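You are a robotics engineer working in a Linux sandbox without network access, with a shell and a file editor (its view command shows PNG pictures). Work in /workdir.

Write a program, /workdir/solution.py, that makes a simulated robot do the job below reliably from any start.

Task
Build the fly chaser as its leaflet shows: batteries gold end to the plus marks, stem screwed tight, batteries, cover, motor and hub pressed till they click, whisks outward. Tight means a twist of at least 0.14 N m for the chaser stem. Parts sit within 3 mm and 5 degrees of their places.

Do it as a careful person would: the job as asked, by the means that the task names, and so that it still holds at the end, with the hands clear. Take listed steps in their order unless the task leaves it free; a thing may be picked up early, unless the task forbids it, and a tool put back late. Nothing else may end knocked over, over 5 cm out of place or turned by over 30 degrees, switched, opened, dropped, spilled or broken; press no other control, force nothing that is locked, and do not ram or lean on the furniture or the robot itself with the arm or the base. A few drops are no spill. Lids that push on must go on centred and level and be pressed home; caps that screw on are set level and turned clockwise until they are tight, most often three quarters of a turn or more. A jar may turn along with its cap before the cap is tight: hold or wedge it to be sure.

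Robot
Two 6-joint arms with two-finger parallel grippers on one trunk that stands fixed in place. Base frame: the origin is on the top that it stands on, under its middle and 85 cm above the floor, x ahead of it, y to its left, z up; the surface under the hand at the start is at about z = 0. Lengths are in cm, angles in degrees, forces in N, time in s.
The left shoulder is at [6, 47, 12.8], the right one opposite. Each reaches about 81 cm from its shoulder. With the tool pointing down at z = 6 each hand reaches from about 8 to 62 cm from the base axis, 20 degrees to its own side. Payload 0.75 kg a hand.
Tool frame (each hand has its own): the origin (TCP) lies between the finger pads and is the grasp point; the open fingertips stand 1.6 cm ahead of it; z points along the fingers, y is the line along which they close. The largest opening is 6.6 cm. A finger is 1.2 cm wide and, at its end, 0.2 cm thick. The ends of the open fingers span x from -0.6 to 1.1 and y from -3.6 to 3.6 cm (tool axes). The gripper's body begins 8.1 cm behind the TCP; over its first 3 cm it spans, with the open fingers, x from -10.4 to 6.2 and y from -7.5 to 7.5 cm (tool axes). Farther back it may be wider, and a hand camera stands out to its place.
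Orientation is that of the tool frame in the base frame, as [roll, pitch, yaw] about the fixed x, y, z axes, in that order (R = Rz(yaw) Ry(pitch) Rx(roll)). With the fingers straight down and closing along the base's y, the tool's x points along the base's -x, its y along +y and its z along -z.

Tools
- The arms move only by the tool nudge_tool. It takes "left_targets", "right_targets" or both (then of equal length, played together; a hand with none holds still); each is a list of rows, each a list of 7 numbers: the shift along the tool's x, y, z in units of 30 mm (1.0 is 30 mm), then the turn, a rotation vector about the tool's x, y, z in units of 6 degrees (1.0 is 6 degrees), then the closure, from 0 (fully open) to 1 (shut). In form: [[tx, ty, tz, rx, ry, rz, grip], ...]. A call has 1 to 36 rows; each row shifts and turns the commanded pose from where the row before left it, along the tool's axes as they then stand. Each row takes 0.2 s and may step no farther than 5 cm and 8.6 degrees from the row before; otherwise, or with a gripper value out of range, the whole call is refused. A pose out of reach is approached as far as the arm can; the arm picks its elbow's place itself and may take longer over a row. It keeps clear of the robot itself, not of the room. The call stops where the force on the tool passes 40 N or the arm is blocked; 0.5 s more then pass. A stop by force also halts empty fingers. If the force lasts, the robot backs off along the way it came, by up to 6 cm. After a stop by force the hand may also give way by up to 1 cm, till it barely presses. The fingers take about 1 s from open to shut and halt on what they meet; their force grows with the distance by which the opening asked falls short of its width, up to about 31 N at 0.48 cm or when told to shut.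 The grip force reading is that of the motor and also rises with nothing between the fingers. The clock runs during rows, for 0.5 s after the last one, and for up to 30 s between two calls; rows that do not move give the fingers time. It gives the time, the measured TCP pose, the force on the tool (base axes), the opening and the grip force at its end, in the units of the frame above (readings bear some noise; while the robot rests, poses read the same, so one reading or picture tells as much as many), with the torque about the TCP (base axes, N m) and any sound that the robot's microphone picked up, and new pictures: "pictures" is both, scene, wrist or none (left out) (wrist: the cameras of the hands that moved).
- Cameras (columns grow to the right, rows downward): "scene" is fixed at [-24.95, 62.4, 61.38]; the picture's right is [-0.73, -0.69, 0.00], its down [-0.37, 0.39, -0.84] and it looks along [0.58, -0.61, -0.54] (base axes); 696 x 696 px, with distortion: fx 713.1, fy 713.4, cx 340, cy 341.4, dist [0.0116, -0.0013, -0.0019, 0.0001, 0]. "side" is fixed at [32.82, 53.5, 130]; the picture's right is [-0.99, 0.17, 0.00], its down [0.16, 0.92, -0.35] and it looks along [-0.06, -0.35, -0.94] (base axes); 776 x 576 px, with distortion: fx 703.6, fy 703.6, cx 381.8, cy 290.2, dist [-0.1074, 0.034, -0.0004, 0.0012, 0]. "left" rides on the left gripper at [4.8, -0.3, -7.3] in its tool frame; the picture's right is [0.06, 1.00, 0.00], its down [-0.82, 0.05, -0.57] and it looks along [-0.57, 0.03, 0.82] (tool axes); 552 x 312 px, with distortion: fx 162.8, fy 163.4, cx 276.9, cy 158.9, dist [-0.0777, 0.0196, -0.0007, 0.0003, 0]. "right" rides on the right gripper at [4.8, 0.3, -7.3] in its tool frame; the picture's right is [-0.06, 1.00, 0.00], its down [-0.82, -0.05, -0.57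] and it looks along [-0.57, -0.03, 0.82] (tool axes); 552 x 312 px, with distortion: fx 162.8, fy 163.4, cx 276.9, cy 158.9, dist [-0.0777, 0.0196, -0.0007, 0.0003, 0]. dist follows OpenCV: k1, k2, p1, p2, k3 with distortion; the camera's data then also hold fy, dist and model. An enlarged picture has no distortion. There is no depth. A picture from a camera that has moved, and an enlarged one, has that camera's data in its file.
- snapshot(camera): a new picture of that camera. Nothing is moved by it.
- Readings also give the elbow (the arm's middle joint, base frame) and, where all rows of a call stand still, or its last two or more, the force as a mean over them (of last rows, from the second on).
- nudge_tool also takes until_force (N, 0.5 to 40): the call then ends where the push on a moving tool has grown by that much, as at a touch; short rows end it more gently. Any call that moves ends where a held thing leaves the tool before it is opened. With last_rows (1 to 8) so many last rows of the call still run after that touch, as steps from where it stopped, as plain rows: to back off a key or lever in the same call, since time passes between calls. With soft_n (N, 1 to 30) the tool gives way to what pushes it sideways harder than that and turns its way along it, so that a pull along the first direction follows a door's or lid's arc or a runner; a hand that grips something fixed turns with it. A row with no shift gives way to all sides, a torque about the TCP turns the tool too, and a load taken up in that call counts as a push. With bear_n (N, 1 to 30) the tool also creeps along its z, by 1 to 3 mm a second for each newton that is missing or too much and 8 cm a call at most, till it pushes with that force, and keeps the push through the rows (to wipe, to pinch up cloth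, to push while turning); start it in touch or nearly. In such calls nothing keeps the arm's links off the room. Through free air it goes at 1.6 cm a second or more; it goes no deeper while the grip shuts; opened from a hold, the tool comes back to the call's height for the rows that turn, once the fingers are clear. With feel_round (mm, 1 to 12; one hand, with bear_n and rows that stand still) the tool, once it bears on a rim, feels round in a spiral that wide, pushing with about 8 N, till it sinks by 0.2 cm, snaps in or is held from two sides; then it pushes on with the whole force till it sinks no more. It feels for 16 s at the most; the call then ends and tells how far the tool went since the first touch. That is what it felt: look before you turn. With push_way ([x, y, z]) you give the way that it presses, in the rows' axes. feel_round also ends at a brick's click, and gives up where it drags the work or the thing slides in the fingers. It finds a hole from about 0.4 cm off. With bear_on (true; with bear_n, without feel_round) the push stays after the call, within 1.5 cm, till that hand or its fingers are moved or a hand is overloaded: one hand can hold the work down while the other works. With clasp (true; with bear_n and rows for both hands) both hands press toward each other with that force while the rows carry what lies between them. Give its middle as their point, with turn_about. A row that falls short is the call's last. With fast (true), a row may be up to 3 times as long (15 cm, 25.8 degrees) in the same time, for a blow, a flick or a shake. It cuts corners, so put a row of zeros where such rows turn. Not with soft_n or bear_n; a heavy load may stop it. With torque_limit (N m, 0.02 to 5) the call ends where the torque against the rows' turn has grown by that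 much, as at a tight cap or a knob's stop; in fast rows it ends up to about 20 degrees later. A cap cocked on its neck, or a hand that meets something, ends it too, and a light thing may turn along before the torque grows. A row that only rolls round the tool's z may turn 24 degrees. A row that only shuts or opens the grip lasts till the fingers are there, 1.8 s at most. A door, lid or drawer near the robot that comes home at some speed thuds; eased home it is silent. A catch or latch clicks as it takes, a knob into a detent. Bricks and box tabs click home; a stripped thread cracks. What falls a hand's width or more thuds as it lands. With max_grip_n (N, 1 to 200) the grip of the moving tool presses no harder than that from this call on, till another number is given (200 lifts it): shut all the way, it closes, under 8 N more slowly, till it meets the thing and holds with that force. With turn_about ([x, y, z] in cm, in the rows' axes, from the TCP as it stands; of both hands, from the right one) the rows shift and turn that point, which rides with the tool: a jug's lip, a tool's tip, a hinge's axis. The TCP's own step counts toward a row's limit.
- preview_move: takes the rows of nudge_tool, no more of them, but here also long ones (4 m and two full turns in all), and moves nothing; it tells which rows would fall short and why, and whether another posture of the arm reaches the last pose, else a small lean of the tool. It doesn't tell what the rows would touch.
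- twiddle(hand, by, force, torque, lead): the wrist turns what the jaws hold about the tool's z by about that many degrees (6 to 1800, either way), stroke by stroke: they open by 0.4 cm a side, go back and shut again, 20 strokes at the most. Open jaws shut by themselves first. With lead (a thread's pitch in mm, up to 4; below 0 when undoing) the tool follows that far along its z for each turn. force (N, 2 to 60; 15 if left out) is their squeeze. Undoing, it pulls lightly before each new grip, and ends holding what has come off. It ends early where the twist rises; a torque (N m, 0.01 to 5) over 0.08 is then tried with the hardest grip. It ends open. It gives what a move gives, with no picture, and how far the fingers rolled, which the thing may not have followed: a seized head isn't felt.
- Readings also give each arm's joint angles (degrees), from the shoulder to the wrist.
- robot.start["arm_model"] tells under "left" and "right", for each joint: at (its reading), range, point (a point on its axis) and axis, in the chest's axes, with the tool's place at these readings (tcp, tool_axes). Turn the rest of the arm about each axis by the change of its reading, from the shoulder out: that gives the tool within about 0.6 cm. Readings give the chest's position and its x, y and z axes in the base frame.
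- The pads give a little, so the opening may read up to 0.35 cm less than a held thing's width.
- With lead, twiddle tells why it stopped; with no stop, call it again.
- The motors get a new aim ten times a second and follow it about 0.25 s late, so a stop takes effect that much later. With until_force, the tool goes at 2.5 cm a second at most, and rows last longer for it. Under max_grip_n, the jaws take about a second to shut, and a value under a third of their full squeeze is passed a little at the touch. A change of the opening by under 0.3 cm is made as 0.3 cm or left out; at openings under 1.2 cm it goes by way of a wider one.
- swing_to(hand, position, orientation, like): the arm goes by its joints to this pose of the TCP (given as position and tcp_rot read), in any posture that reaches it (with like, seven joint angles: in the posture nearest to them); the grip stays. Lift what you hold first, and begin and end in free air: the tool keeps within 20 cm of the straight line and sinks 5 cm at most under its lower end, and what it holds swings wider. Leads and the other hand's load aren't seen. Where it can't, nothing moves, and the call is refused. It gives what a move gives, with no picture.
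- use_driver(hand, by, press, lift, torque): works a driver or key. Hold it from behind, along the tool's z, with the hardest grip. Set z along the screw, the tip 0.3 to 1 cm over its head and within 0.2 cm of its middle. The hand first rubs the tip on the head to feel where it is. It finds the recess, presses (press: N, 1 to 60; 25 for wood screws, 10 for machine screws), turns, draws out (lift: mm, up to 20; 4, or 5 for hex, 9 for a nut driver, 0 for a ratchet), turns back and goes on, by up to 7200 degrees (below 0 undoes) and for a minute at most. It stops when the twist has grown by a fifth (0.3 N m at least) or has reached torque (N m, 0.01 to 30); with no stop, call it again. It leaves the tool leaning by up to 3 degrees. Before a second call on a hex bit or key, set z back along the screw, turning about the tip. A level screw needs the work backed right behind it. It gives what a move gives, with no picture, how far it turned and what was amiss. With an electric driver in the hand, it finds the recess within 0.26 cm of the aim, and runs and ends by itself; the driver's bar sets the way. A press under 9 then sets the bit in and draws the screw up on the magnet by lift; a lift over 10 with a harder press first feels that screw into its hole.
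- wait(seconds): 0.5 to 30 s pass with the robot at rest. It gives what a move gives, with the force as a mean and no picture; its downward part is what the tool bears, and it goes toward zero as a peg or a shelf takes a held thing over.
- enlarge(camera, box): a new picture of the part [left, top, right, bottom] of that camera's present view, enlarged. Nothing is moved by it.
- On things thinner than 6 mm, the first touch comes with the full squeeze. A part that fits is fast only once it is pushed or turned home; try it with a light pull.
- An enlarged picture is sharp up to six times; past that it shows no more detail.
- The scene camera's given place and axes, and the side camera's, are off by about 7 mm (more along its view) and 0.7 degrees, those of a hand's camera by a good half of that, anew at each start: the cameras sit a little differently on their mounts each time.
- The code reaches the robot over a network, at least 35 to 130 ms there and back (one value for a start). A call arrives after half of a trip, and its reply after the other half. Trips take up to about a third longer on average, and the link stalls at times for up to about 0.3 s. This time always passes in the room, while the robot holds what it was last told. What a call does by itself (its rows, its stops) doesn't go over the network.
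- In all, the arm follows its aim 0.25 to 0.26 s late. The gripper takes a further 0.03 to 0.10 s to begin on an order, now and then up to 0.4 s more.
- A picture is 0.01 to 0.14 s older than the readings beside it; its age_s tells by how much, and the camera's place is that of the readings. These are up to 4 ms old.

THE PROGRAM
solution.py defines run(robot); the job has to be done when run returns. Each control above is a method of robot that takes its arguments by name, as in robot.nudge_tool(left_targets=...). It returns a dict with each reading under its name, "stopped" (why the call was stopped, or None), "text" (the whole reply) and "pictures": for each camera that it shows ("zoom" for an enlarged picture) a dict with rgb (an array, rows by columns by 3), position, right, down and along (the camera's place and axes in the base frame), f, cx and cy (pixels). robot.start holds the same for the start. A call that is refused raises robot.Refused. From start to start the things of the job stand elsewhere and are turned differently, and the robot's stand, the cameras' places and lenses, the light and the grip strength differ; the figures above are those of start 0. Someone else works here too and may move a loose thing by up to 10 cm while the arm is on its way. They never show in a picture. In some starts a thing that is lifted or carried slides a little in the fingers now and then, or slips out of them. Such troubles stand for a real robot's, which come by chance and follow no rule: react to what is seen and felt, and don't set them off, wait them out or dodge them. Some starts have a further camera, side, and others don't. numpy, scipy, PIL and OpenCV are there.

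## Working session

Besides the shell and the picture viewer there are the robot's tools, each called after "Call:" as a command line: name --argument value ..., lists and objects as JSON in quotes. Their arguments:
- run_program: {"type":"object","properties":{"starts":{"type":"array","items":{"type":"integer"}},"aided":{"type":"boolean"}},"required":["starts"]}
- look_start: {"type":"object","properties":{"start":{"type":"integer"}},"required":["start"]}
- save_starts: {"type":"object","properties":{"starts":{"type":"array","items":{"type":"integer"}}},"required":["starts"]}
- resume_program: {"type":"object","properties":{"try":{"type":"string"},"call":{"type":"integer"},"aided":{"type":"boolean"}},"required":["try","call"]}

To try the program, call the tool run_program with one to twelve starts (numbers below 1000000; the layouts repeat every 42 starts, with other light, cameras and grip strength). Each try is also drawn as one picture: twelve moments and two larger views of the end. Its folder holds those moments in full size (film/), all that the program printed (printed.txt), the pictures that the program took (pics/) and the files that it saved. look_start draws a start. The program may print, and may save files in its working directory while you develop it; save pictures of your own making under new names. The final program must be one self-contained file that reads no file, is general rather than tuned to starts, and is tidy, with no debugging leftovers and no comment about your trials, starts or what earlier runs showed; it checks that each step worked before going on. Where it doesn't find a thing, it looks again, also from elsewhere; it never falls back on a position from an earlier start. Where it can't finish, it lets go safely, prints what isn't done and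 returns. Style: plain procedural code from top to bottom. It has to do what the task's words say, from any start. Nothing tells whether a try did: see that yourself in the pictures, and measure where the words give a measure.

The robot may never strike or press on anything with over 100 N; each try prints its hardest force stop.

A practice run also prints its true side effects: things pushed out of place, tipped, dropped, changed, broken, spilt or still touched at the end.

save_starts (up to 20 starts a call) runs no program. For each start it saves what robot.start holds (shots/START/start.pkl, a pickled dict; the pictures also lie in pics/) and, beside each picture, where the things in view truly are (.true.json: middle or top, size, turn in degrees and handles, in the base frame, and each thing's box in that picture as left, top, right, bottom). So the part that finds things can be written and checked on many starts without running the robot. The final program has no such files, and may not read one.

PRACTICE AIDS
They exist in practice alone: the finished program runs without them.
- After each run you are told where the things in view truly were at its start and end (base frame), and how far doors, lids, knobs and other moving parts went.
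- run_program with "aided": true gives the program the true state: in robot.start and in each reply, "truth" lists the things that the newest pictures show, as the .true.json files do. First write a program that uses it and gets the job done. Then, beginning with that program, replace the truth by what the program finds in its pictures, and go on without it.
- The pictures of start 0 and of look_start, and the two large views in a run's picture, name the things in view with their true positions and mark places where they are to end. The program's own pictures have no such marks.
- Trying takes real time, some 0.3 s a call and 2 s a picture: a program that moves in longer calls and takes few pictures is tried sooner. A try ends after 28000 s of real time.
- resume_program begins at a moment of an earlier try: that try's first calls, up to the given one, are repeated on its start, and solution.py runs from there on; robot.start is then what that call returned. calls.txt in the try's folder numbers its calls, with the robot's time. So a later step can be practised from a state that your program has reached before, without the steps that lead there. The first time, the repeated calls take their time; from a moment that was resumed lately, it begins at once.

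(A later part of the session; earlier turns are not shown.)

```bash
cd /workdir; wc -l src/*.py dev/*.py; cat src/a_math.py src/b_shapes.py
```

```text
    83 src/a_math.py
   140 src/b_shapes.py
   259 src/c_fit.py
   121 src/d_arm.py
   278 src/e_move.py
   167 src/f_look.py
   147 src/g_find.py
    95 src/h_room.py
   182 src/i_grasp.py
   168 src/j_hold.py
   117 src/j_seat.py
    18 src/k_job.py
    12 dev/aim.py
    15 dev/c1.py
    15 dev/c2.py
    19 dev/c3.py
    15 dev/c4.py
    21 dev/cal1.py
    30 dev/cal2.py
    27 dev/cal3.py
    17 dev/crop.py
    13 dev/fr1.py
     6 dev/g1.py
    41 dev/g2.py
     5 dev/jr.py
    99 dev/k0.py
   125 dev/lib.py
     3 dev/lp.py
     6 dev/lp2.py
     7 dev/m.py
    33 dev/m_base.py
    55 dev/m_finger.py
    62 dev/m_parts.py
    47 dev/m_room.py
    35 dev/m_whisk.py
    17 dev/mont.py
     7 dev/p1.py
    14 dev/pl.py
     5 dev/r1.py
     8 dev/replay.py
    18 dev/sag.py
    81 dev/shapes_p.py
     8 dev/show.py
    27 dev/stiff.py
     8 dev/t.py
    23 dev/t1.py
    20 dev/tab.py
    22 dev/tab2.py
     9 dev/v.py
  2750 total
from contextlib import suppress
from itertools import islice, product

import cv2
import numpy as np
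from scipy.sparse.csgraph import dijkstra
from scipy.spatial import ConvexHull
from scipy.spatial.distance import cdist
from scipy.spatial.transform import Rotation

# ---------------------------------------------------------------------------
# Poses are 4 x 4 matrices; lengths are in cm and angles in degrees.
# ---------------------------------------------------------------------------

X, Y, Z = np.eye(3)


def rot(vector):
    return cv2.Rodrigues(np.radians(np.asarray(vector, float)))[0]


def rotvec(R):
    return np.degrees(Rotation.from_matrix(R[:3, :3]).as_rotvec())


def pose(R=None, p=(0, 0, 0)):
    T = np.eye(4)
    if R is not None:
        T[:3, :3] = R
    T[:3, 3] = p
    return T


def shift(*p):
    return pose(None, np.ravel(p))


def turn(vector):
    return pose(rot(vector))


def inv(T):
    return pose(T[:3, :3].T, -T[:3, :3].T @ T[:3, 3])


def apply(T, points):
    return np.asarray(points, float) @ T[:3, :3].T + T[:3, 3]


def norm(v):
    return np.linalg.norm(v, axis=-1)


def unit(v):
    return np.asarray(v, float) / (norm(v)[..., None] + 1e-12)


def angle(a, b):
    return np.degrees(np.arccos(np.clip(unit(a) @ unit(b), -1, 1)))


def heading(v):
    return np.degrees(np.arctan2(v[1], v[0]))


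def frames(x, z):
    """The rotation, or the stack of them, with this z axis whose x axis is nearest to x."""
    z = unit(z)
    y = unit(np.cross(z, x))
    return np.stack(np.broadcast_arrays(np.cross(y, z), y, z), -1)


def gap(A, B):
    """The shift and the turn, in world axes, that take pose A to pose B."""
    return np.r_[B[:3, 3] - A[:3, 3], rotvec(B[:3, :3] @ A[:3, :3].T)]


def moved(T, step):
    return pose(rot(step[3:]) @ T[:3, :3], T[:3, 3] + step[:3])


def ramp(v, low, high):
    return np.clip((v - low) / (high - low), 0, 1)


# ---------------------------------------------------------------------------
# Shapes: sets of painted convex solids.  Parts are drawn as they sit in the finished chaser.
# ---------------------------------------------------------------------------

NOTHING, HIDDEN, TEAL, RED, PINK, BLUE, GOLD, BLACK, WHITE, WOOD, HOLE, STEEL, GREEN, PAINTS = range(14)
PLAIN = (TEAL, RED, PINK, BLUE, BLACK, GREEN)
BOTH = (-1, 1)


def box(x, y, z, fillet=0.0):
    """The corners of a box; a single number stands for the span from minus it to it."""
    x, y, z = ((-v, v) if np.isscalar(v) else v for v in (x, y, z))
    corners = np.array([(a, b, c) for a in x for b in y for c in z], float)
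    if not fillet:
        return corners
    signs = np.sign(corners - corners.mean(0))
    ways = unit([w for w in np.ndindex(3, 3, 3) if max(w) == 2 and sum(w) != 3])
    return (corners[:, None] + fillet * signs[:, None] * (ways - 1)).reshape(-1, 3)


def lathe(profile, at=(0, 0), n=32):
    """The corners of a round solid about z, from pairs of radius and height."""
    a = np.arange(n) * 2 * np.pi / n
    return np.array([(at[0] + r * c, at[1] + r * s, z) for r, z in profile for c, s in zip(np.cos(a), np.sin(a))])


def along_x(corners):
    return corners[:, [2, 0, 1]]


def make_shape(solids):
    points, edges, sides, planes, balls = [], [], [], [], []
    for paint, corners in solids:
        hull = ConvexHull(corners)
        face, k = np.nonzero(hull.neighbors > np.arange(len(hull.neighbors))[:, None])
        normals = hull.equations[np.c_[face, hull.neighbors[face, k]], :3]
        bent = np.sum(normals[:, 0] * normals[:, 1], 1) < 0.99999
        edges.append(hull.simplices[face[:, None], (k[:, None] + [1, 2]) % 3][bent] + sum(map(len, points)))
        sides.append(normals[bent])
        points.append(corners)
        planes.append(np.unique(hull.equations.round(5), axis=0).astype(np.float32))
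        middle = (corners.min(0) + corners.max(0)) / 2
        balls.append([*middle, norm(corners - middle).max()])
    bounds = np.array([(corners.min(0), corners.max(0)) for corners in points], np.float32)
    points, edges, sides = map(np.concatenate, (points, edges, sides))
    skin = np.linspace(*points[edges.T], 16).reshape(-1, 3)
    skin = skin[np.unique(np.floor(skin / 1.1), axis=0, return_index=True)[1]]
    return dict(points=points, edges=edges, sides=sides, planes=planes, skin=np.c_[skin, np.full(len(skin), 0.3)],
                sharp=np.sum(sides[:, 0] * sides[:, 1], 1) < 0.75, balls=np.array(balls), bounds=bounds,
                paint=np.array([paint for paint, _ in solids]))


HOLDER_X, CELL_Y, STUD_X, DECK_Z, BOARD_Z = -3.0, 1.61, 4.68, 2.19, 0.8
SOCKET_X = 1.99


def base_solids():
    deck, stud = DECK_Z, (STUD_X, 0)
    solids = [(TEAL, box(7.3, 4.48, (0, deck), 0.26)),
              (BLACK, box((-6.3, 0.3), 2.71, (deck - 0.1, deck + 0.01))),
              (BLACK, lathe([(1.41, deck), (1.41, 2.44), (1.36, 2.49)], stud)),
              (STEEL, lathe([(0.375, 2.49), (0.375, 3.73), (0.275, 3.85)], stud, 16))]
    for j in BOTH:
        y = j * CELL_Y
        solids += [(BLACK, box((HOLDER_X + j * 3.13, HOLDER_X + j * 3.41), 3.0, (deck, 4.2))),
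                   (GOLD, box((-2.88, -0.36), (y - 0.675, y + 0.675), (deck, deck + 0.02)))]
        for k in BOTH:
            clip = (HOLDER_X + k * 1.5, HOLDER_X + k * 2.1)
            solids += [(BLACK, box((HOLDER_X + k * 1.22, HOLDER_X + k * 3.41), (j * 2.72, j * 3.0), (deck, 4.2))),
                       (BLACK, box(clip, (y - 0.8, y + 0.8), (deck, deck + 0.37))),
                       (STEEL, box((HOLDER_X + k * 2.67, HOLDER_X + k * 3.1), (y - 0.37, y + 0.37), (deck + 0.3, 3.76)))]
            solids += [(BLACK, box(clip, (y + i * 0.8, y + i * 0.95), (deck, deck + 1.2))) for i in BOTH]
    return solids


def hub_solids():
    solids = [(RED, lathe([(0.895, 0), (0.895, 1.59)])), (RED, box(2.0, 0.5, (0, 1.589))),
              (HOLE, lathe([(0.36, -0.005), (0.36, 1.595)], n=16))]
    for k in BOTH:
        solids += [(RED, box((k * 1.27, k * 2.7), 0.72, (0, 1.59))),
                   (HOLE, box((k * SOCKET_X - 0.415, k * SOCKET_X + 0.415), 0.415, (0.4, 1.595)))]
    return solids


def whisk_solids():
    rim = [(0.8, 0.51), (9.8, 1.39), (13.27, 1.23), (13.75, 1.03), (13.95, 0.55)]
    return [(BLACK, box(0.8, 0.7, (0, 1.6), 0.12)), (BLACK, box(0.4, 0.4, (-1.21, 0.2), 0.1)),
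            (PINK, np.array([(x, k * y, z) for x, y in rim for k in BOTH for z in (0.91, 1.09)]))] + [
        (STEEL, lathe([(r, 1.04), (r, 1.1)], (x, 0), 20)) for x, r in ((6.9, 0.59), (9.41, 0.79), (12.12, 0.89))]


def board_solids():
    solids = [(WOOD, box(11.45, 31, (0, BOARD_Z))), (WOOD, box((-2.2, 8.7), (18.15, 18.85), (BOARD_Z, 3.08)))]
    solids += [(WOOD, box((x - 0.68, x + 0.68), (27.37, 28.73), (BOARD_Z, 2.1))) for x in (0.03, 6.52)]
    for y in CRADLES:
        solids += [(WOOD, box((-8.35, -6.35), (y - 0.2, y + 0.2), (BOARD_Z, 1.1)))]
        solids += [(WOOD, box((-7.35 + k * 0.75, -7.35 + k * 1.0), (y - 0.2, y + 0.2), (BOARD_Z, 1.9))) for k in BOTH]
    return solids


def finger_solids(opening, paint):
    """The two fingers in the tool frame: first their wedges, then their heels."""
    wedge = np.array([(x, y, z) for x, z, ys in ((-0.1, 1.55, (0, 0.08)), (0.93, 1.47, (0, 0.08)),
                                                 (-1.78, -3, (0.46, 1.97)), (1.83, -3, (0.46, 1.97))) for y in ys])
    heel = np.array([(x, y, z) for x, z, out in ((-1.78, -3, 2.0), (1.9, -2.9, 2.3), (2.55, -3.9, 2.6), (2.75, -5, 2.8),
                                                 (1.9, -8, 3.4), (-1.6, -8, 3.2), (-2.7, -5, 2.8)) for y in (0.46, out)])
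    return [(tint, (corners + [0, opening / 2, 0]) * [1, k, 1]) for tint, corners in ((paint, wedge), (HIDDEN, heel)) for k in BOTH]


CRADLES = (14.3, 17.9, 23.3, 26.9)
SHAPES = {name: make_shape(solids) for name, solids in dict(
    base=base_solids(),
    battery=[(BLUE, along_x(lathe([(0.64, -2.5), (0.72, -2.42), (0.72, 0.66)], n=24))),
             (GOLD, along_x(lathe([(0.72, 0.66), (0.72, 2.28), (0.64, 2.36)], n=24))),
             (GOLD, along_x(lathe([(0.27, 2.36), (0.27, 2.5)], n=12)))],
    cover=[(WHITE, box(3.75, 3.37, (0, 2.31))), (WHITE, box(2.01, 0.66, (2.0, 3.86), 0.15))],
    stem=[(STEEL, lathe([(1.09, 0), (1.09, 12)])), (HOLE, lathe([(0.44, -0.005), (0.44, 1)], n=16)),
          (STEEL, lathe([(0.595, 12), (0.595, 13.15), (0.54, 13.31), (0.4, 13.4)], n=20))],
    motor=[(TEAL, lathe([(1.63, 0), (1.7, 0.07), (1.7, 2.98)])), (WHITE, lathe([(1.705, 2.98), (1.705, 3.6)])),
           (TEAL, lathe([(1.7, 3.6), (1.7, 4.13), (1.46, 4.48)])), (HOLE, lathe([(0.64, -0.005), (0.64, 1)], n=20)),
           (STEEL, lathe([(0.25, 4.48), (0.25, 5.53), (0.15, 5.68)], n=12))],
    hub=hub_solids(),
    whisk=whisk_solids(),
    board=board_solids(),
    leaflet=[(WHITE, np.array([(x + d, y, z) for x, z in ((-9.6, 0.75), (4.7, 26.5)) for y in (-21, 21) for d in (0, 0.15)]))],
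    scale=[(GREEN, box((-6.9, 8.6), 8.25, (0, 17), 1.0)), (STEEL, box((-8.9, 10.0), 9.9, (19.9, 20.3))),
           (WHITE, along_x(lathe([(7.6, -8.3), (7.6, -6.8)], (0, 8.5))))],
    printer=[(BLACK, box((-9.4, 5.7), 5.9, (0, 7.7), 0.3)), (BLACK, box((-15.7, -9.4), 3.95, (0, 3.05), 0.3)),
             (BLACK, box((-3.75, 5.7), 5.9, (7.7, 10.6), 0.6)), (WHITE, lathe([(1, 7.7), (1, 7.95)], (-7.3, -2.5), 12))],
    table=[(HIDDEN, box(150, 150, (-5, 0)))],
    trunk=[(HIDDEN, lathe([(5.6, 0), (5.6, 8)], n=12)),
           (HIDDEN, np.r_[lathe([(3, 8)], n=8), lathe([(3, 60)], (-18, 0), 8)])] + [
        (HIDDEN, lathe(profile, (6, 47 * k), 12)) for k in BOTH for profile in ([(11, 0), (11, 1)], [(7, 0), (7, 8), (5, 16)])],
).items()}


def make_body(name, T, **more):
    return dict(name=name, shape=SHAPES[name], T=T, **more)
```

```bash
cd /workdir; cat src/e_move.py src/f_look.py
```

```text
# ---------------------------------------------------------------------------
# Moving.  Poses and postures are the true ones: the readings plus the offsets found by calibration.
# ---------------------------------------------------------------------------

STICTION = np.array([0.24, 0.58, 0.46, 0.12, 0.08, 0.3])
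STIFFNESS = np.array([1.2, 3.7, 3.2, 1.1, 1.3, 0.4])
NIMBLE = np.array([0.1, 0.08, 0.2, 1, 1, 0])
DOWN = rot(180 * Y)
HOME = {hand: joints_for(hand, pose(DOWN, (24, 0.8 * SHOULDER[hand][1], 30))) for hand in HANDS}
state = {}


class Trouble(Exception):
    """A step did not work."""


def begin(robot):
    state.clear()
    state.update(robot=robot, reading=robot.start, stirred=False, doubt=0.0, heard='', things=[], random=np.random.default_rng(0))
    for hand in HANDS:
        state[hand] = dict(offsets=np.zeros(6), mount=MOUNTS[hand].copy(), closure=0.0, held=None, command=None, way=np.zeros(6))


def read_tool(hand):
    reading = state['reading']
    return pose(Rotation.from_euler('xyz', reading[hand + '_tcp_rot'], degrees=True).as_matrix(), reading[hand + '_position'])


def read_joints(hand):
    """The joint readings, sharpened by the finer reading of the tool's place."""
    joints = np.delete(state['reading'][hand + '_joint angles'], 2)
    miss = read_tool(hand)[:3, 3] - tool_at(hand, joints)[:3, 3]
    return joints + np.linalg.lstsq(jacobian(hand, joints)[:3], miss, rcond=0.05)[0]


def jacobian(hand, joints, point=(0, 0, 0)):
    """The shift of a point on the tool, and the tool's turn, per degree of each joint."""
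    T = tool_at(hand, joints) @ shift(point)
    return np.column_stack([gap(T, near @ shift(point)) for near in tool_at(hand, joints + 0.01 * np.eye(6))]) / 0.01


def posture(hand):
    return read_joints(hand) + state[hand]['offsets']


def tool(hand):
    return tool_at(hand, posture(hand))


def opening(hand):
    return state['reading'][hand + '_opening']


def call(control, **arguments):
    """Uses a control of the robot and keeps the readings, and the places of held things, up to date."""
    before = {hand: read_joints(hand) for hand in HANDS}
    try:
        reply = getattr(state['robot'], control)(**arguments)
    except state['robot'].Refused as refusal:
        raise Trouble(f'the robot refused: {refusal}')
    state['reading'], state['stirred'] = reply, control != 'wait'
    state['heard'] = state['heard'] + (reply.get('heard') or '')
    if reply['stopped'] or reply.get('heard'): note(control, extra(reply))  # debug
    for hand in HANDS:
        arm, went = state[hand], read_joints(hand) - before[hand]
        arm['way'] = np.where(abs(went) > 0.12, np.sign(went), arm['way'])
        if reply['stopped']:
            arm['command'] = None
    for hand in HANDS:
        body = state[hand]['held']
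        if body is not None:
            body['T'] = tool(hand) @ body['in_hand']
            if opening(hand) < body['width'] - 0.7 or f'({hand} hand): the held thing left' in (reply['stopped'] or ''):
                state[hand]['held'], body['lost'] = None, True
                raise Trouble(f"the {body['name']} slipped out of the fingers")
    return reply


def sag(hand, joints):
    """How far the arm's weight pulls each joint off its command."""
    return 1.18 * jacobian(hand, joints, -HAND_LENGTH * Z)[2] + 1.05 * jacobian(hand, joints)[2] * [0, 0, 0, 1, 1, 0]


def swing(hand, joints):
    """Goes to a posture along a straight line in joint space; by rows where the robot might choose another posture."""
    now = posture(hand)
    command = joints - state[hand]['offsets'] + sag(hand, joints) + STICTION * np.clip(joints - now, -1, 1)
    T = tool_at(hand, command)
    if min(joints[4], now[4]) > 10 and abs(joints[3]) < 100:
        with suppress(Trouble):
            reply = call('swing_to', hand=hand, position=T[:3, 3].tolist(), like=np.insert(command, 2, 0).tolist(),
                         orientation=Rotation.from_matrix(T[:3, :3]).as_euler('xyz', degrees=True).tolist())
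            state[hand]['command'] = None if reply['stopped'] else command
            return reply
    poses = tool_at(hand, np.linspace(command_of(hand), command, 13))
    count = int(12 * max(max(norm(step[:3]) / 3.5, norm(step[3:]) / 7) for step in map(gap, poses, poses[1:]))) + 2
    for commands in np.array_split(np.linspace(command_of(hand), command, count + 1)[1:], count // 36 + 1):
        reply = send(hand, commands)
        if reply['stopped']:
            break
    return reply


def command_of(hand):
    """The joint angles that the arm is told to hold; after a stop they are the measured ones."""
    if state[hand]['command'] is None:
        state[hand]['command'] = read_joints(hand)
    return state[hand]['command']


def send(hand, commands, **options):
    """Runs through commanded joint angles, one row for each."""
    arm = state[hand]
    poses = tool_at(hand, np.vstack([command_of(hand), commands]))
    steps = np.linalg.inv(poses[:-1]) @ poses[1:]
    rows = [[*(D[:3, 3] / 3).tolist(), *(rotvec(D) / 6).tolist(), arm['closure']] for D in steps]
    arm['way'] = np.clip(arm['way'] + (commands[-1] - arm['command']) / STICTION, -1, 1)
    arm['command'] = commands[-1]
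    return call('nudge_tool', pictures='none', **{hand + '_targets': rows}, **options)


def follow(hand, postures, **options):
    """Follows postures closely: each joint's command leads by its stiction in the way that it is going."""
    arm = state[hand]
    now = last = posture(hand)
    way, commands = arm['way'], []
    for joints in postures:
        going = abs(joints - last) > 0.08
        way, last = np.where(going, np.sign(joints - last), way), np.where(going, joints, last)
        commands.append(command_of(hand) + joints - now + STICTION * (way - arm['way']))
    return send(hand, np.array(commands), **options)


def lean(hand, force, point, rows=4):
    """Adds a force, in N, to what a point on the tool presses with: each joint is strained by its share."""
    torques = np.degrees(force @ jacobian(hand, posture(hand), point)[:3]) / 100
    return send(hand, command_of(hand) + np.linspace(0, torques / STIFFNESS, rows + 1)[1:])


def relax(hand):
    """Takes the strain out of an arm that presses or pulls."""
    if state[hand]['command'] is not None:
        joints = read_joints(hand)
        send(hand, np.linspace(state[hand]['command'], joints + sag(hand, joints), 5)[1:])
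        state[hand]['way'] = np.zeros(6)


def line_of(A, B, pace):
    """Evenly spaced poses from A, which is left out, to B."""
    step = gap(A, B)
    count = int(min(max(norm(step[:3]) / pace, norm(step[3:]) / 6), 35)) + 1
    return np.array([moved(A, step * k / count) for k in range(1, count + 1)])


def glide(hand, T, pace=1.5, **options):
    """Moves the tool along a straight line, by so many cm a row."""
    postures = joints_for(hand, line_of(tool(hand), T, pace), posture(hand))
    if joint_room(postures).min() < 0:
        raise Trouble('the way is out of reach')
    return follow(hand, postures, **options)


def miss_of(hand, T, point):
    return gap(tool(hand) @ shift(point), T @ shift(point))


def settle(hand, T, point=(0, 0, 0), within=0.15):
    """Glides to a pose and makes up for what the soft joints fall short by."""
    glide(hand, T, 0.8)
    for _ in range(3):
        miss = miss_of(hand, T, point)
        if norm(miss[:3]) < 2 * within and norm(miss[3:]) < 0.9:
            break
        follow(hand, [joints_for(hand, T, posture(hand))])


def creep(hand, T, point, way, within, most=0.8, tries=8):
    """Inches along a way till a point on the tool is as far as at pose T, while the light wrist joints steer it.

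    The command runs only so many cm ahead of the tool; so many more steps may only steer.  Returns whether it got there."""
    across, lead = np.eye(3) - np.outer(way, way), 0.0
    miss = miss_of(hand, T, point)[:3]
    while tries > 0 and (miss @ way > 0.08 or norm(across @ miss) > within):
        stride = 0.2 if miss @ way > 0.08 and lead < most else 0.0
        J = jacobian(hand, posture(hand), point)
        step = np.linalg.solve(J, np.r_[stride * way, 0, 0, 0])
        if norm(across @ miss) > 0.06 or not stride:
            step += NIMBLE * np.linalg.lstsq(across @ J[:3] * NIMBLE, 0.6 * unit(across @ miss) * min(norm(across @ miss), 0.3))[0]
        trace.append((round(miss @ way * 100), *(across @ miss * 100)[:2].round().astype(int).tolist()))  # debug
        if send(hand, [command_of(hand) + step])['stopped']:
            raise Trouble(f'the {hand} hand was stopped')
        before, miss = miss, miss_of(hand, T, point)[:3]
        lead, tries = max(lead + stride + (miss - before) @ way, 0), tries - (1 if not stride else 0.1)
    note('creep', *['%d:%d,%d' % t for t in trace], miss); trace.clear()  # debug
    return miss @ way <= 0.08


def grip(hand, width):
    arm = state[hand]
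    arm['closure'] = float(np.clip(1 - width / FULL_OPENING, 0, 1))
    return call('nudge_tool', pictures='none', **{hand + '_targets': [[0.0] * 6 + [arm['closure']]]})


def things_but(*left_out):
    return [body for body in state['things'] if not any(body is other for other in left_out)]


def arm_body(hand):
    return dict(balls=arm_balls(hand, posture(hand), hand_balls(opening(hand))))


def obstacles(hand, *left_out):
    return things_but(state[hand]['held'], *left_out) + [arm_body(OTHER[hand])]


def tool_balls(hand):
    balls, held = hand_balls(opening(hand)), state[hand]['held']
    return balls if held is None else np.vstack([balls, carried(held['in_hand'], held['shape']['skin'])])


def room_at(hand, postures, bodies, balls=None):
    """The clearance of the arm, and of what it holds, at postures."""
    return clearance(arm_balls(hand, postures, tool_balls(hand) if balls is None else balls), bodies).min(-1)


def strides(hand, a, b, length):
    """How many pieces a joint move must be cut into for no part of the arm to go farther than a length in each."""
    return int(abs(b - a) @ [0.9, 0.9, 0.7, 0.3, 0.4, 0.22] / length) + 1


def route(hand, goal, margin=2.8):
    """Postures, joined by straight joint moves, that lead clear of everything to the goal."""
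    start, bodies, balls = posture(hand), obstacles(hand), tool_balls(hand)
    ends = room_at(hand, np.array([start, goal]), bodies, balls)
    for count in (0, 30, 120, 300) if ends[1] > 0.2 else ():
        seeds = np.array([start, goal, (start + goal) / 2, HOME[hand]])
        vias = seeds[np.arange(count) % 4] + state['random'].normal(size=(count, 6)) * [14, 14, 14, 25, 25, 25] - [0, 10, 0, 0, 0, 0]
        vias = vias[(joint_room(vias) > 3) & (vias[:, 2] < 140)]
        nodes = np.vstack([start, goal, vias[room_at(hand, vias, bodies, balls) > margin] if count else vias])
        cost = cdist(*[nodes * [1, 1, 1, 0.5, 0.6, 0.3]] * 2) + 20
        free = set()
        for _ in range(150):
            far, before = dijkstra(cost, indices=1, return_predecessors=True)
            if np.isinf(far[0]):
                break
            path = [0]
            while path[-1] != 1:
                path.append(before[path[-1]])
            for a, b in zip(path, path[1:]):
                if (a, b) not in free:
                    way = np.linspace(nodes[a], nodes[b], strides(hand, nodes[a], nodes[b], 3) + 1)
                    apart = norm(tool_at(hand, way)[:, None, :3, 3] - tool_at(hand, nodes[:2])[:, :3, 3])
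                    needed = np.minimum((ends - 0.3 + 0.15 * apart).min(1), margin)
                    if (room_at(hand, way, bodies, balls) < needed).any():
                        cost[a, b] = cost[b, a] = np.inf
                        break
                    free.add((a, b))
            else:
                return nodes[path]
    raise Trouble(f'no free way for the {hand} arm')


def travel(hand, goal):
    """Takes the arm to a posture by a free way."""
    path = route(hand, goal)
    for a, b in zip(path, path[1:]):
        places = tool_at(hand, np.linspace(a, b, 9))[:, :3, 3]
        count = int(max(norm(np.diff(places, axis=0)).sum() / 28, (places[[0, -1], 2].min() - places[:, 2].min()) / 2.5)) + 1
        for joints in np.linspace(a, b, count + 1)[1:]:
            if swing(hand, joints)['stopped']:
                raise Trouble(f'the {hand} arm was stopped on its way')


def park(hand):
    if abs(posture(hand) - HOME[hand]).max() > 4:
        travel(hand, HOME[hand])


# ---------------------------------------------------------------------------
# Taking pictures with the hands' cameras
# ---------------------------------------------------------------------------

def hand_shape(hand):
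    """The fingers and the body of a gripper, as they hide things from the other hand's camera."""
    solids = finger_solids(opening(hand), HIDDEN) + [(HIDDEN, box(2.8, 7.6, (-11, -7.8))), (HIDDEN, lathe([(3.5, -11), (3.5, -22)], n=8))]
    return dict(shape=make_shape(solids), T=tool(hand))


def picture(hand, middle=None, half_width=None):
    """An enlarged picture about a pixel of the hand's camera, or its whole view."""
    if state['stirred']:
        call('wait', seconds=0.5)
    size = np.array(state['robot'].start['pictures'][hand]['rgb'].shape[1::-1])
    half = size / 2 if half_width is None else np.clip(half_width, size[0] / 12, size[0] / 2) * size / size[0]
    middle = np.clip(size / 2 if middle is None else middle, half, size - half)
    frame = np.r_[middle - half, middle + half].round().astype(int).tolist()
    shot = state['robot'].enlarge(camera=hand, box=frame)['pictures']['zoom']
    view = dict(hand=hand, joints=read_joints(hand), f=shot['f'], c=np.array([shot['cx'], shot['cy']]),
                rgb=cv2.GaussianBlur(shot['rgb'].astype(np.float32), (0, 0), 0.7), maps={},
                hiders=[dict(shape=make_shape(finger_solids(opening(hand), HIDDEN))), hand_shape(OTHER[hand])])
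    return dict(place_view(view), open=sight_map(view, []))


def place_view(view):
    """Puts a view where the calibration says that it was taken from."""
    arm = state[view['hand']]
    T = tool_at(view['hand'], view['joints'] + arm['offsets'])
    view['T'], view['hiders'][0]['T'] = T @ arm['mount'], T
    return view


def lens(hand, T):
    shot = state['robot'].start['pictures'][hand]
    return dict(T=T @ state[hand]['mount'], f=shot['f'], c=np.array([shot['cx'], shot['cy']]), rgb=shot['rgb'])


def close_up(hand, points, slack):
    """A picture that is filled by these points and some cm about them."""
    camera = lens(hand, tool(hand))
    px, depth = project(camera, points)
    low, high = px.min(0), px.max(0)
    half = (high - low) / 2 + slack * camera['f'] / max(depth.mean(), 3)
    return picture(hand, (low + high) / 2, max(half[0], half[1] * camera['rgb'].shape[1] / camera['rgb'].shape[0]))


def corners_of(body):
    return apply(body['T'], body['shape']['points'])


def viewpoints(hand, point, distances, steepness, count=900):
    """Postures from which the camera sees a point past the fingers, and the directions that it looks in."""
    random, mount = state['random'], state[hand]['mount']
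    dip, bearing = np.radians(random.uniform(*steepness, count)), random.uniform(0, 2 * np.pi, count)
    looks = np.column_stack([np.cos(dip) * np.cos(bearing), np.cos(dip) * np.sin(bearing), -np.sin(dip)])
    ahead = unit(np.column_stack([random.uniform(-0.35, 0.35, count), random.uniform(-0.52, -0.36, count), np.ones(count)]))
    ahead = ahead @ mount[:3, :3].T
    R = frames(random.normal(size=(count, 3)), looks) @ np.swapaxes(frames(X, ahead), 1, 2)
    T = np.zeros((count, 4, 4)) + np.eye(4)
    T[:, :3, :3], T[:, :3, 3] = R, point - random.uniform(*distances, count)[:, None] * looks - R @ mount[:3, 3]
    postures = joints_for(hand, T, posture(hand))
    keep = np.flatnonzero((joint_room(postures) > 6) & (abs(postures[:, 3]) < 110) & (postures[:, 2] < 140))
    keep = keep[room_at(hand, postures[keep], obstacles(hand)) > 3.2]
    return postures[keep], looks[keep]


def effort(hand, postures):
    return norm((postures - posture(hand)) * [1, 1, 1, 0.6, 0.6, 0.4])


def share_in_sight(hand, joints, points, bodies):
    """The share of the points that the hand's camera would see from a posture."""
    T, other = tool_at(hand, joints), arm_body(OTHER[hand])['balls'][FINGERS + 14:]
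    camera = lens(hand, T)
    eye, fingers = camera['T'][:3, 3], dict(shape=make_shape(finger_solids(opening(hand), HIDDEN)), T=T)
    passing = cdist(np.linspace(eye, points.mean(0), 12), other[:, :3]) - other[:, 3]
    clear = (cast_all(bodies + [fingers, hand_shape(OTHER[hand])], eye, points - eye)[0] > 0.97) & in_picture(camera, project(camera, points)[0], 6)
    return clear.mean() * (passing.min() > 0.5)


def look_at(hand, points, bodies, earlier=(), distances=(14, 22), steepness=(45, 85), slack=2.0, across=None, most_hidden=0.35):
    """Takes a close-up of points from where these bodies do not hide them, and from another side than in earlier views."""
    middle = points.mean(0)
    for farther in (0, 8, 16):
        postures, looks = viewpoints(hand, middle, np.add(distances, farther), steepness)
        cost = effort(hand, postures)
        for view in earlier:
            cost += 6 * np.maximum(45 - angle(looks, middle - view['T'][:3, 3]), 0)
        if across is not None:
            cost += 150 * abs(looks @ across)
        best = np.argsort(cost)[:20]
        hidden = np.array([1 - share_in_sight(hand, joints, points, bodies) for joints in postures[best]])
        if len(best) and hidden.min() < most_hidden:
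            travel(hand, postures[best[np.argmin(cost[best] + 400 * hidden)]])
            return close_up(hand, points, slack)
    raise Trouble(f'the {hand} camera finds no free view')


# ---------------------------------------------------------------------------
# Calibration: the cameras' seats from the fingers, the joints' offsets from sightings of things that lie still
# ---------------------------------------------------------------------------

def find_mount(hand):
    view = picture(hand, (277, 159), 125)
    view['rig'] = rig = dict(T=MOUNTS[hand].copy(), info=spread(0.3, 0.4))
    view['T'], view['hiders'] = rig['T'].copy(), []
    fingers = dict(shape=make_shape(finger_solids(FULL_OPENING, BLACK)), T=np.eye(4), used=True)
    for reach in (30, 8):
        fit([view], [fingers], reach, [rig])
    if fingers['match'] < 0.6:
        return False
    state[hand]['mount'] = state[hand]['seat'] = rig['T']
    return True


def sighting(view, body, doubt):
    """Where the camera was with respect to a body, if the body shows well within so many cm of its place."""
    shown, view = dict(shape=body['shape'], T=body['T'], used=True), dict(view)
    if doubt > 0.6:
        poses = [moved(body['T'], np.r_[0, 0, 0, 0, 0, k * doubt]) for k in (-1, 0, 1)]
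        shown['T'] = max(search([view], body['shape'], poses, disc_of(doubt, 0.3)), key=lambda found: found[0])[1]
    view['rig'] = rig = dict(T=view['T'], info=spread(3, 6))
    for reach in (16, 7):
        fit([view], [shown], reach, [rig])
    if shown['match'] < 0.42 or shown['seen'] < 60:
        return []
    root = np.linalg.cholesky(np.linalg.inv(rig['cov'] + np.linalg.inv(spread(0.04, 0.08)))).T
    return [dict(hand=view['hand'], joints=view['joints'], body=body, camera=inv(shown['T']) @ view['T'], root=root)]


def lever(arm):
    """Turns a small move of a rigid thing about one point into the same move about a point that lies so far from it."""
    return np.block([[np.eye(3), np.radians(np.cross(np.eye(3), arm).T)], [np.zeros((3, 3)), np.eye(3)]])


def solve_offsets(sightings, marks):
    """Finds the offsets, mounts and poses of the marks that explain the sightings best.  Returns each sighting's misfit."""
    doubts = np.r_[[0.7, 0.5, 0.5, 2.5, 2.5, 2.5, 0.015, 0.015, 0.03, 0.3, 0.3, 0.3] * 2, [6] * 6 * len(marks)]
    for softness in (1000, 100, 30, 10, 5, 4, 4, 4):
        x = np.concatenate([np.r_[state[hand]['offsets'], gap(np.eye(4), state[hand]['mount'] @ inv(state[hand]['seat']))]
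                            for hand in HANDS] + [np.zeros(6)] * len(marks))
        rows, errors, misfits = [np.diag(1 / doubts)], [x / doubts], []
        for s in sightings:
            arm, J = state[s['hand']], np.zeros((6, len(x)))
            T = tool_at(s['hand'], s['joints'] + arm['offsets'])
            camera = T @ arm['mount']
            i, j = 12 * HANDS.index(s['hand']), 24 + 6 * [mark is s['body'] for mark in marks].index(True)
            J[:, i:i + 6] = jacobian(s['hand'], s['joints'] + arm['offsets'], arm['mount'][:3, 3])
            J[:, i + 6:i + 12] = lever((camera - T)[:3, 3]) @ np.kron(np.eye(2), T[:3, :3])
            J[:, j:j + 6] = -lever((camera - s['body']['T'])[:3, 3])
            error = s['root'] @ gap(s['body']['T'] @ s['camera'], camera)
            weight = (1 + (norm(error) / softness) ** 2) ** -0.5
            rows, errors, misfits = rows + [weight * s['root'] @ J], errors + [weight * error], misfits + [norm(error)]
        for k, mark in enumerate(marks):
            if mark['name'] == 'board':
                rows.append(np.eye(len(x))[26 + 6 * k:29 + 6 * k] / 0.05)
                errors.append(np.r_[mark['T'][2, 3], rotvec(mark['T'])[:2]] / 0.05)
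        step = -np.linalg.lstsq(np.vstack(rows), np.concatenate(errors), rcond=None)[0]
        for hand, part in zip(HANDS, step[:24].reshape(2, 12)):
            state[hand]['offsets'] = state[hand]['offsets'] + part[:6]
            state[hand]['mount'] = moved(np.eye(4), part[6:]) @ state[hand]['mount']
        for mark, part in zip(marks, step[24:].reshape(-1, 6)):
            mark['T'] = moved(mark['T'], part)
    return np.array(misfits)
```

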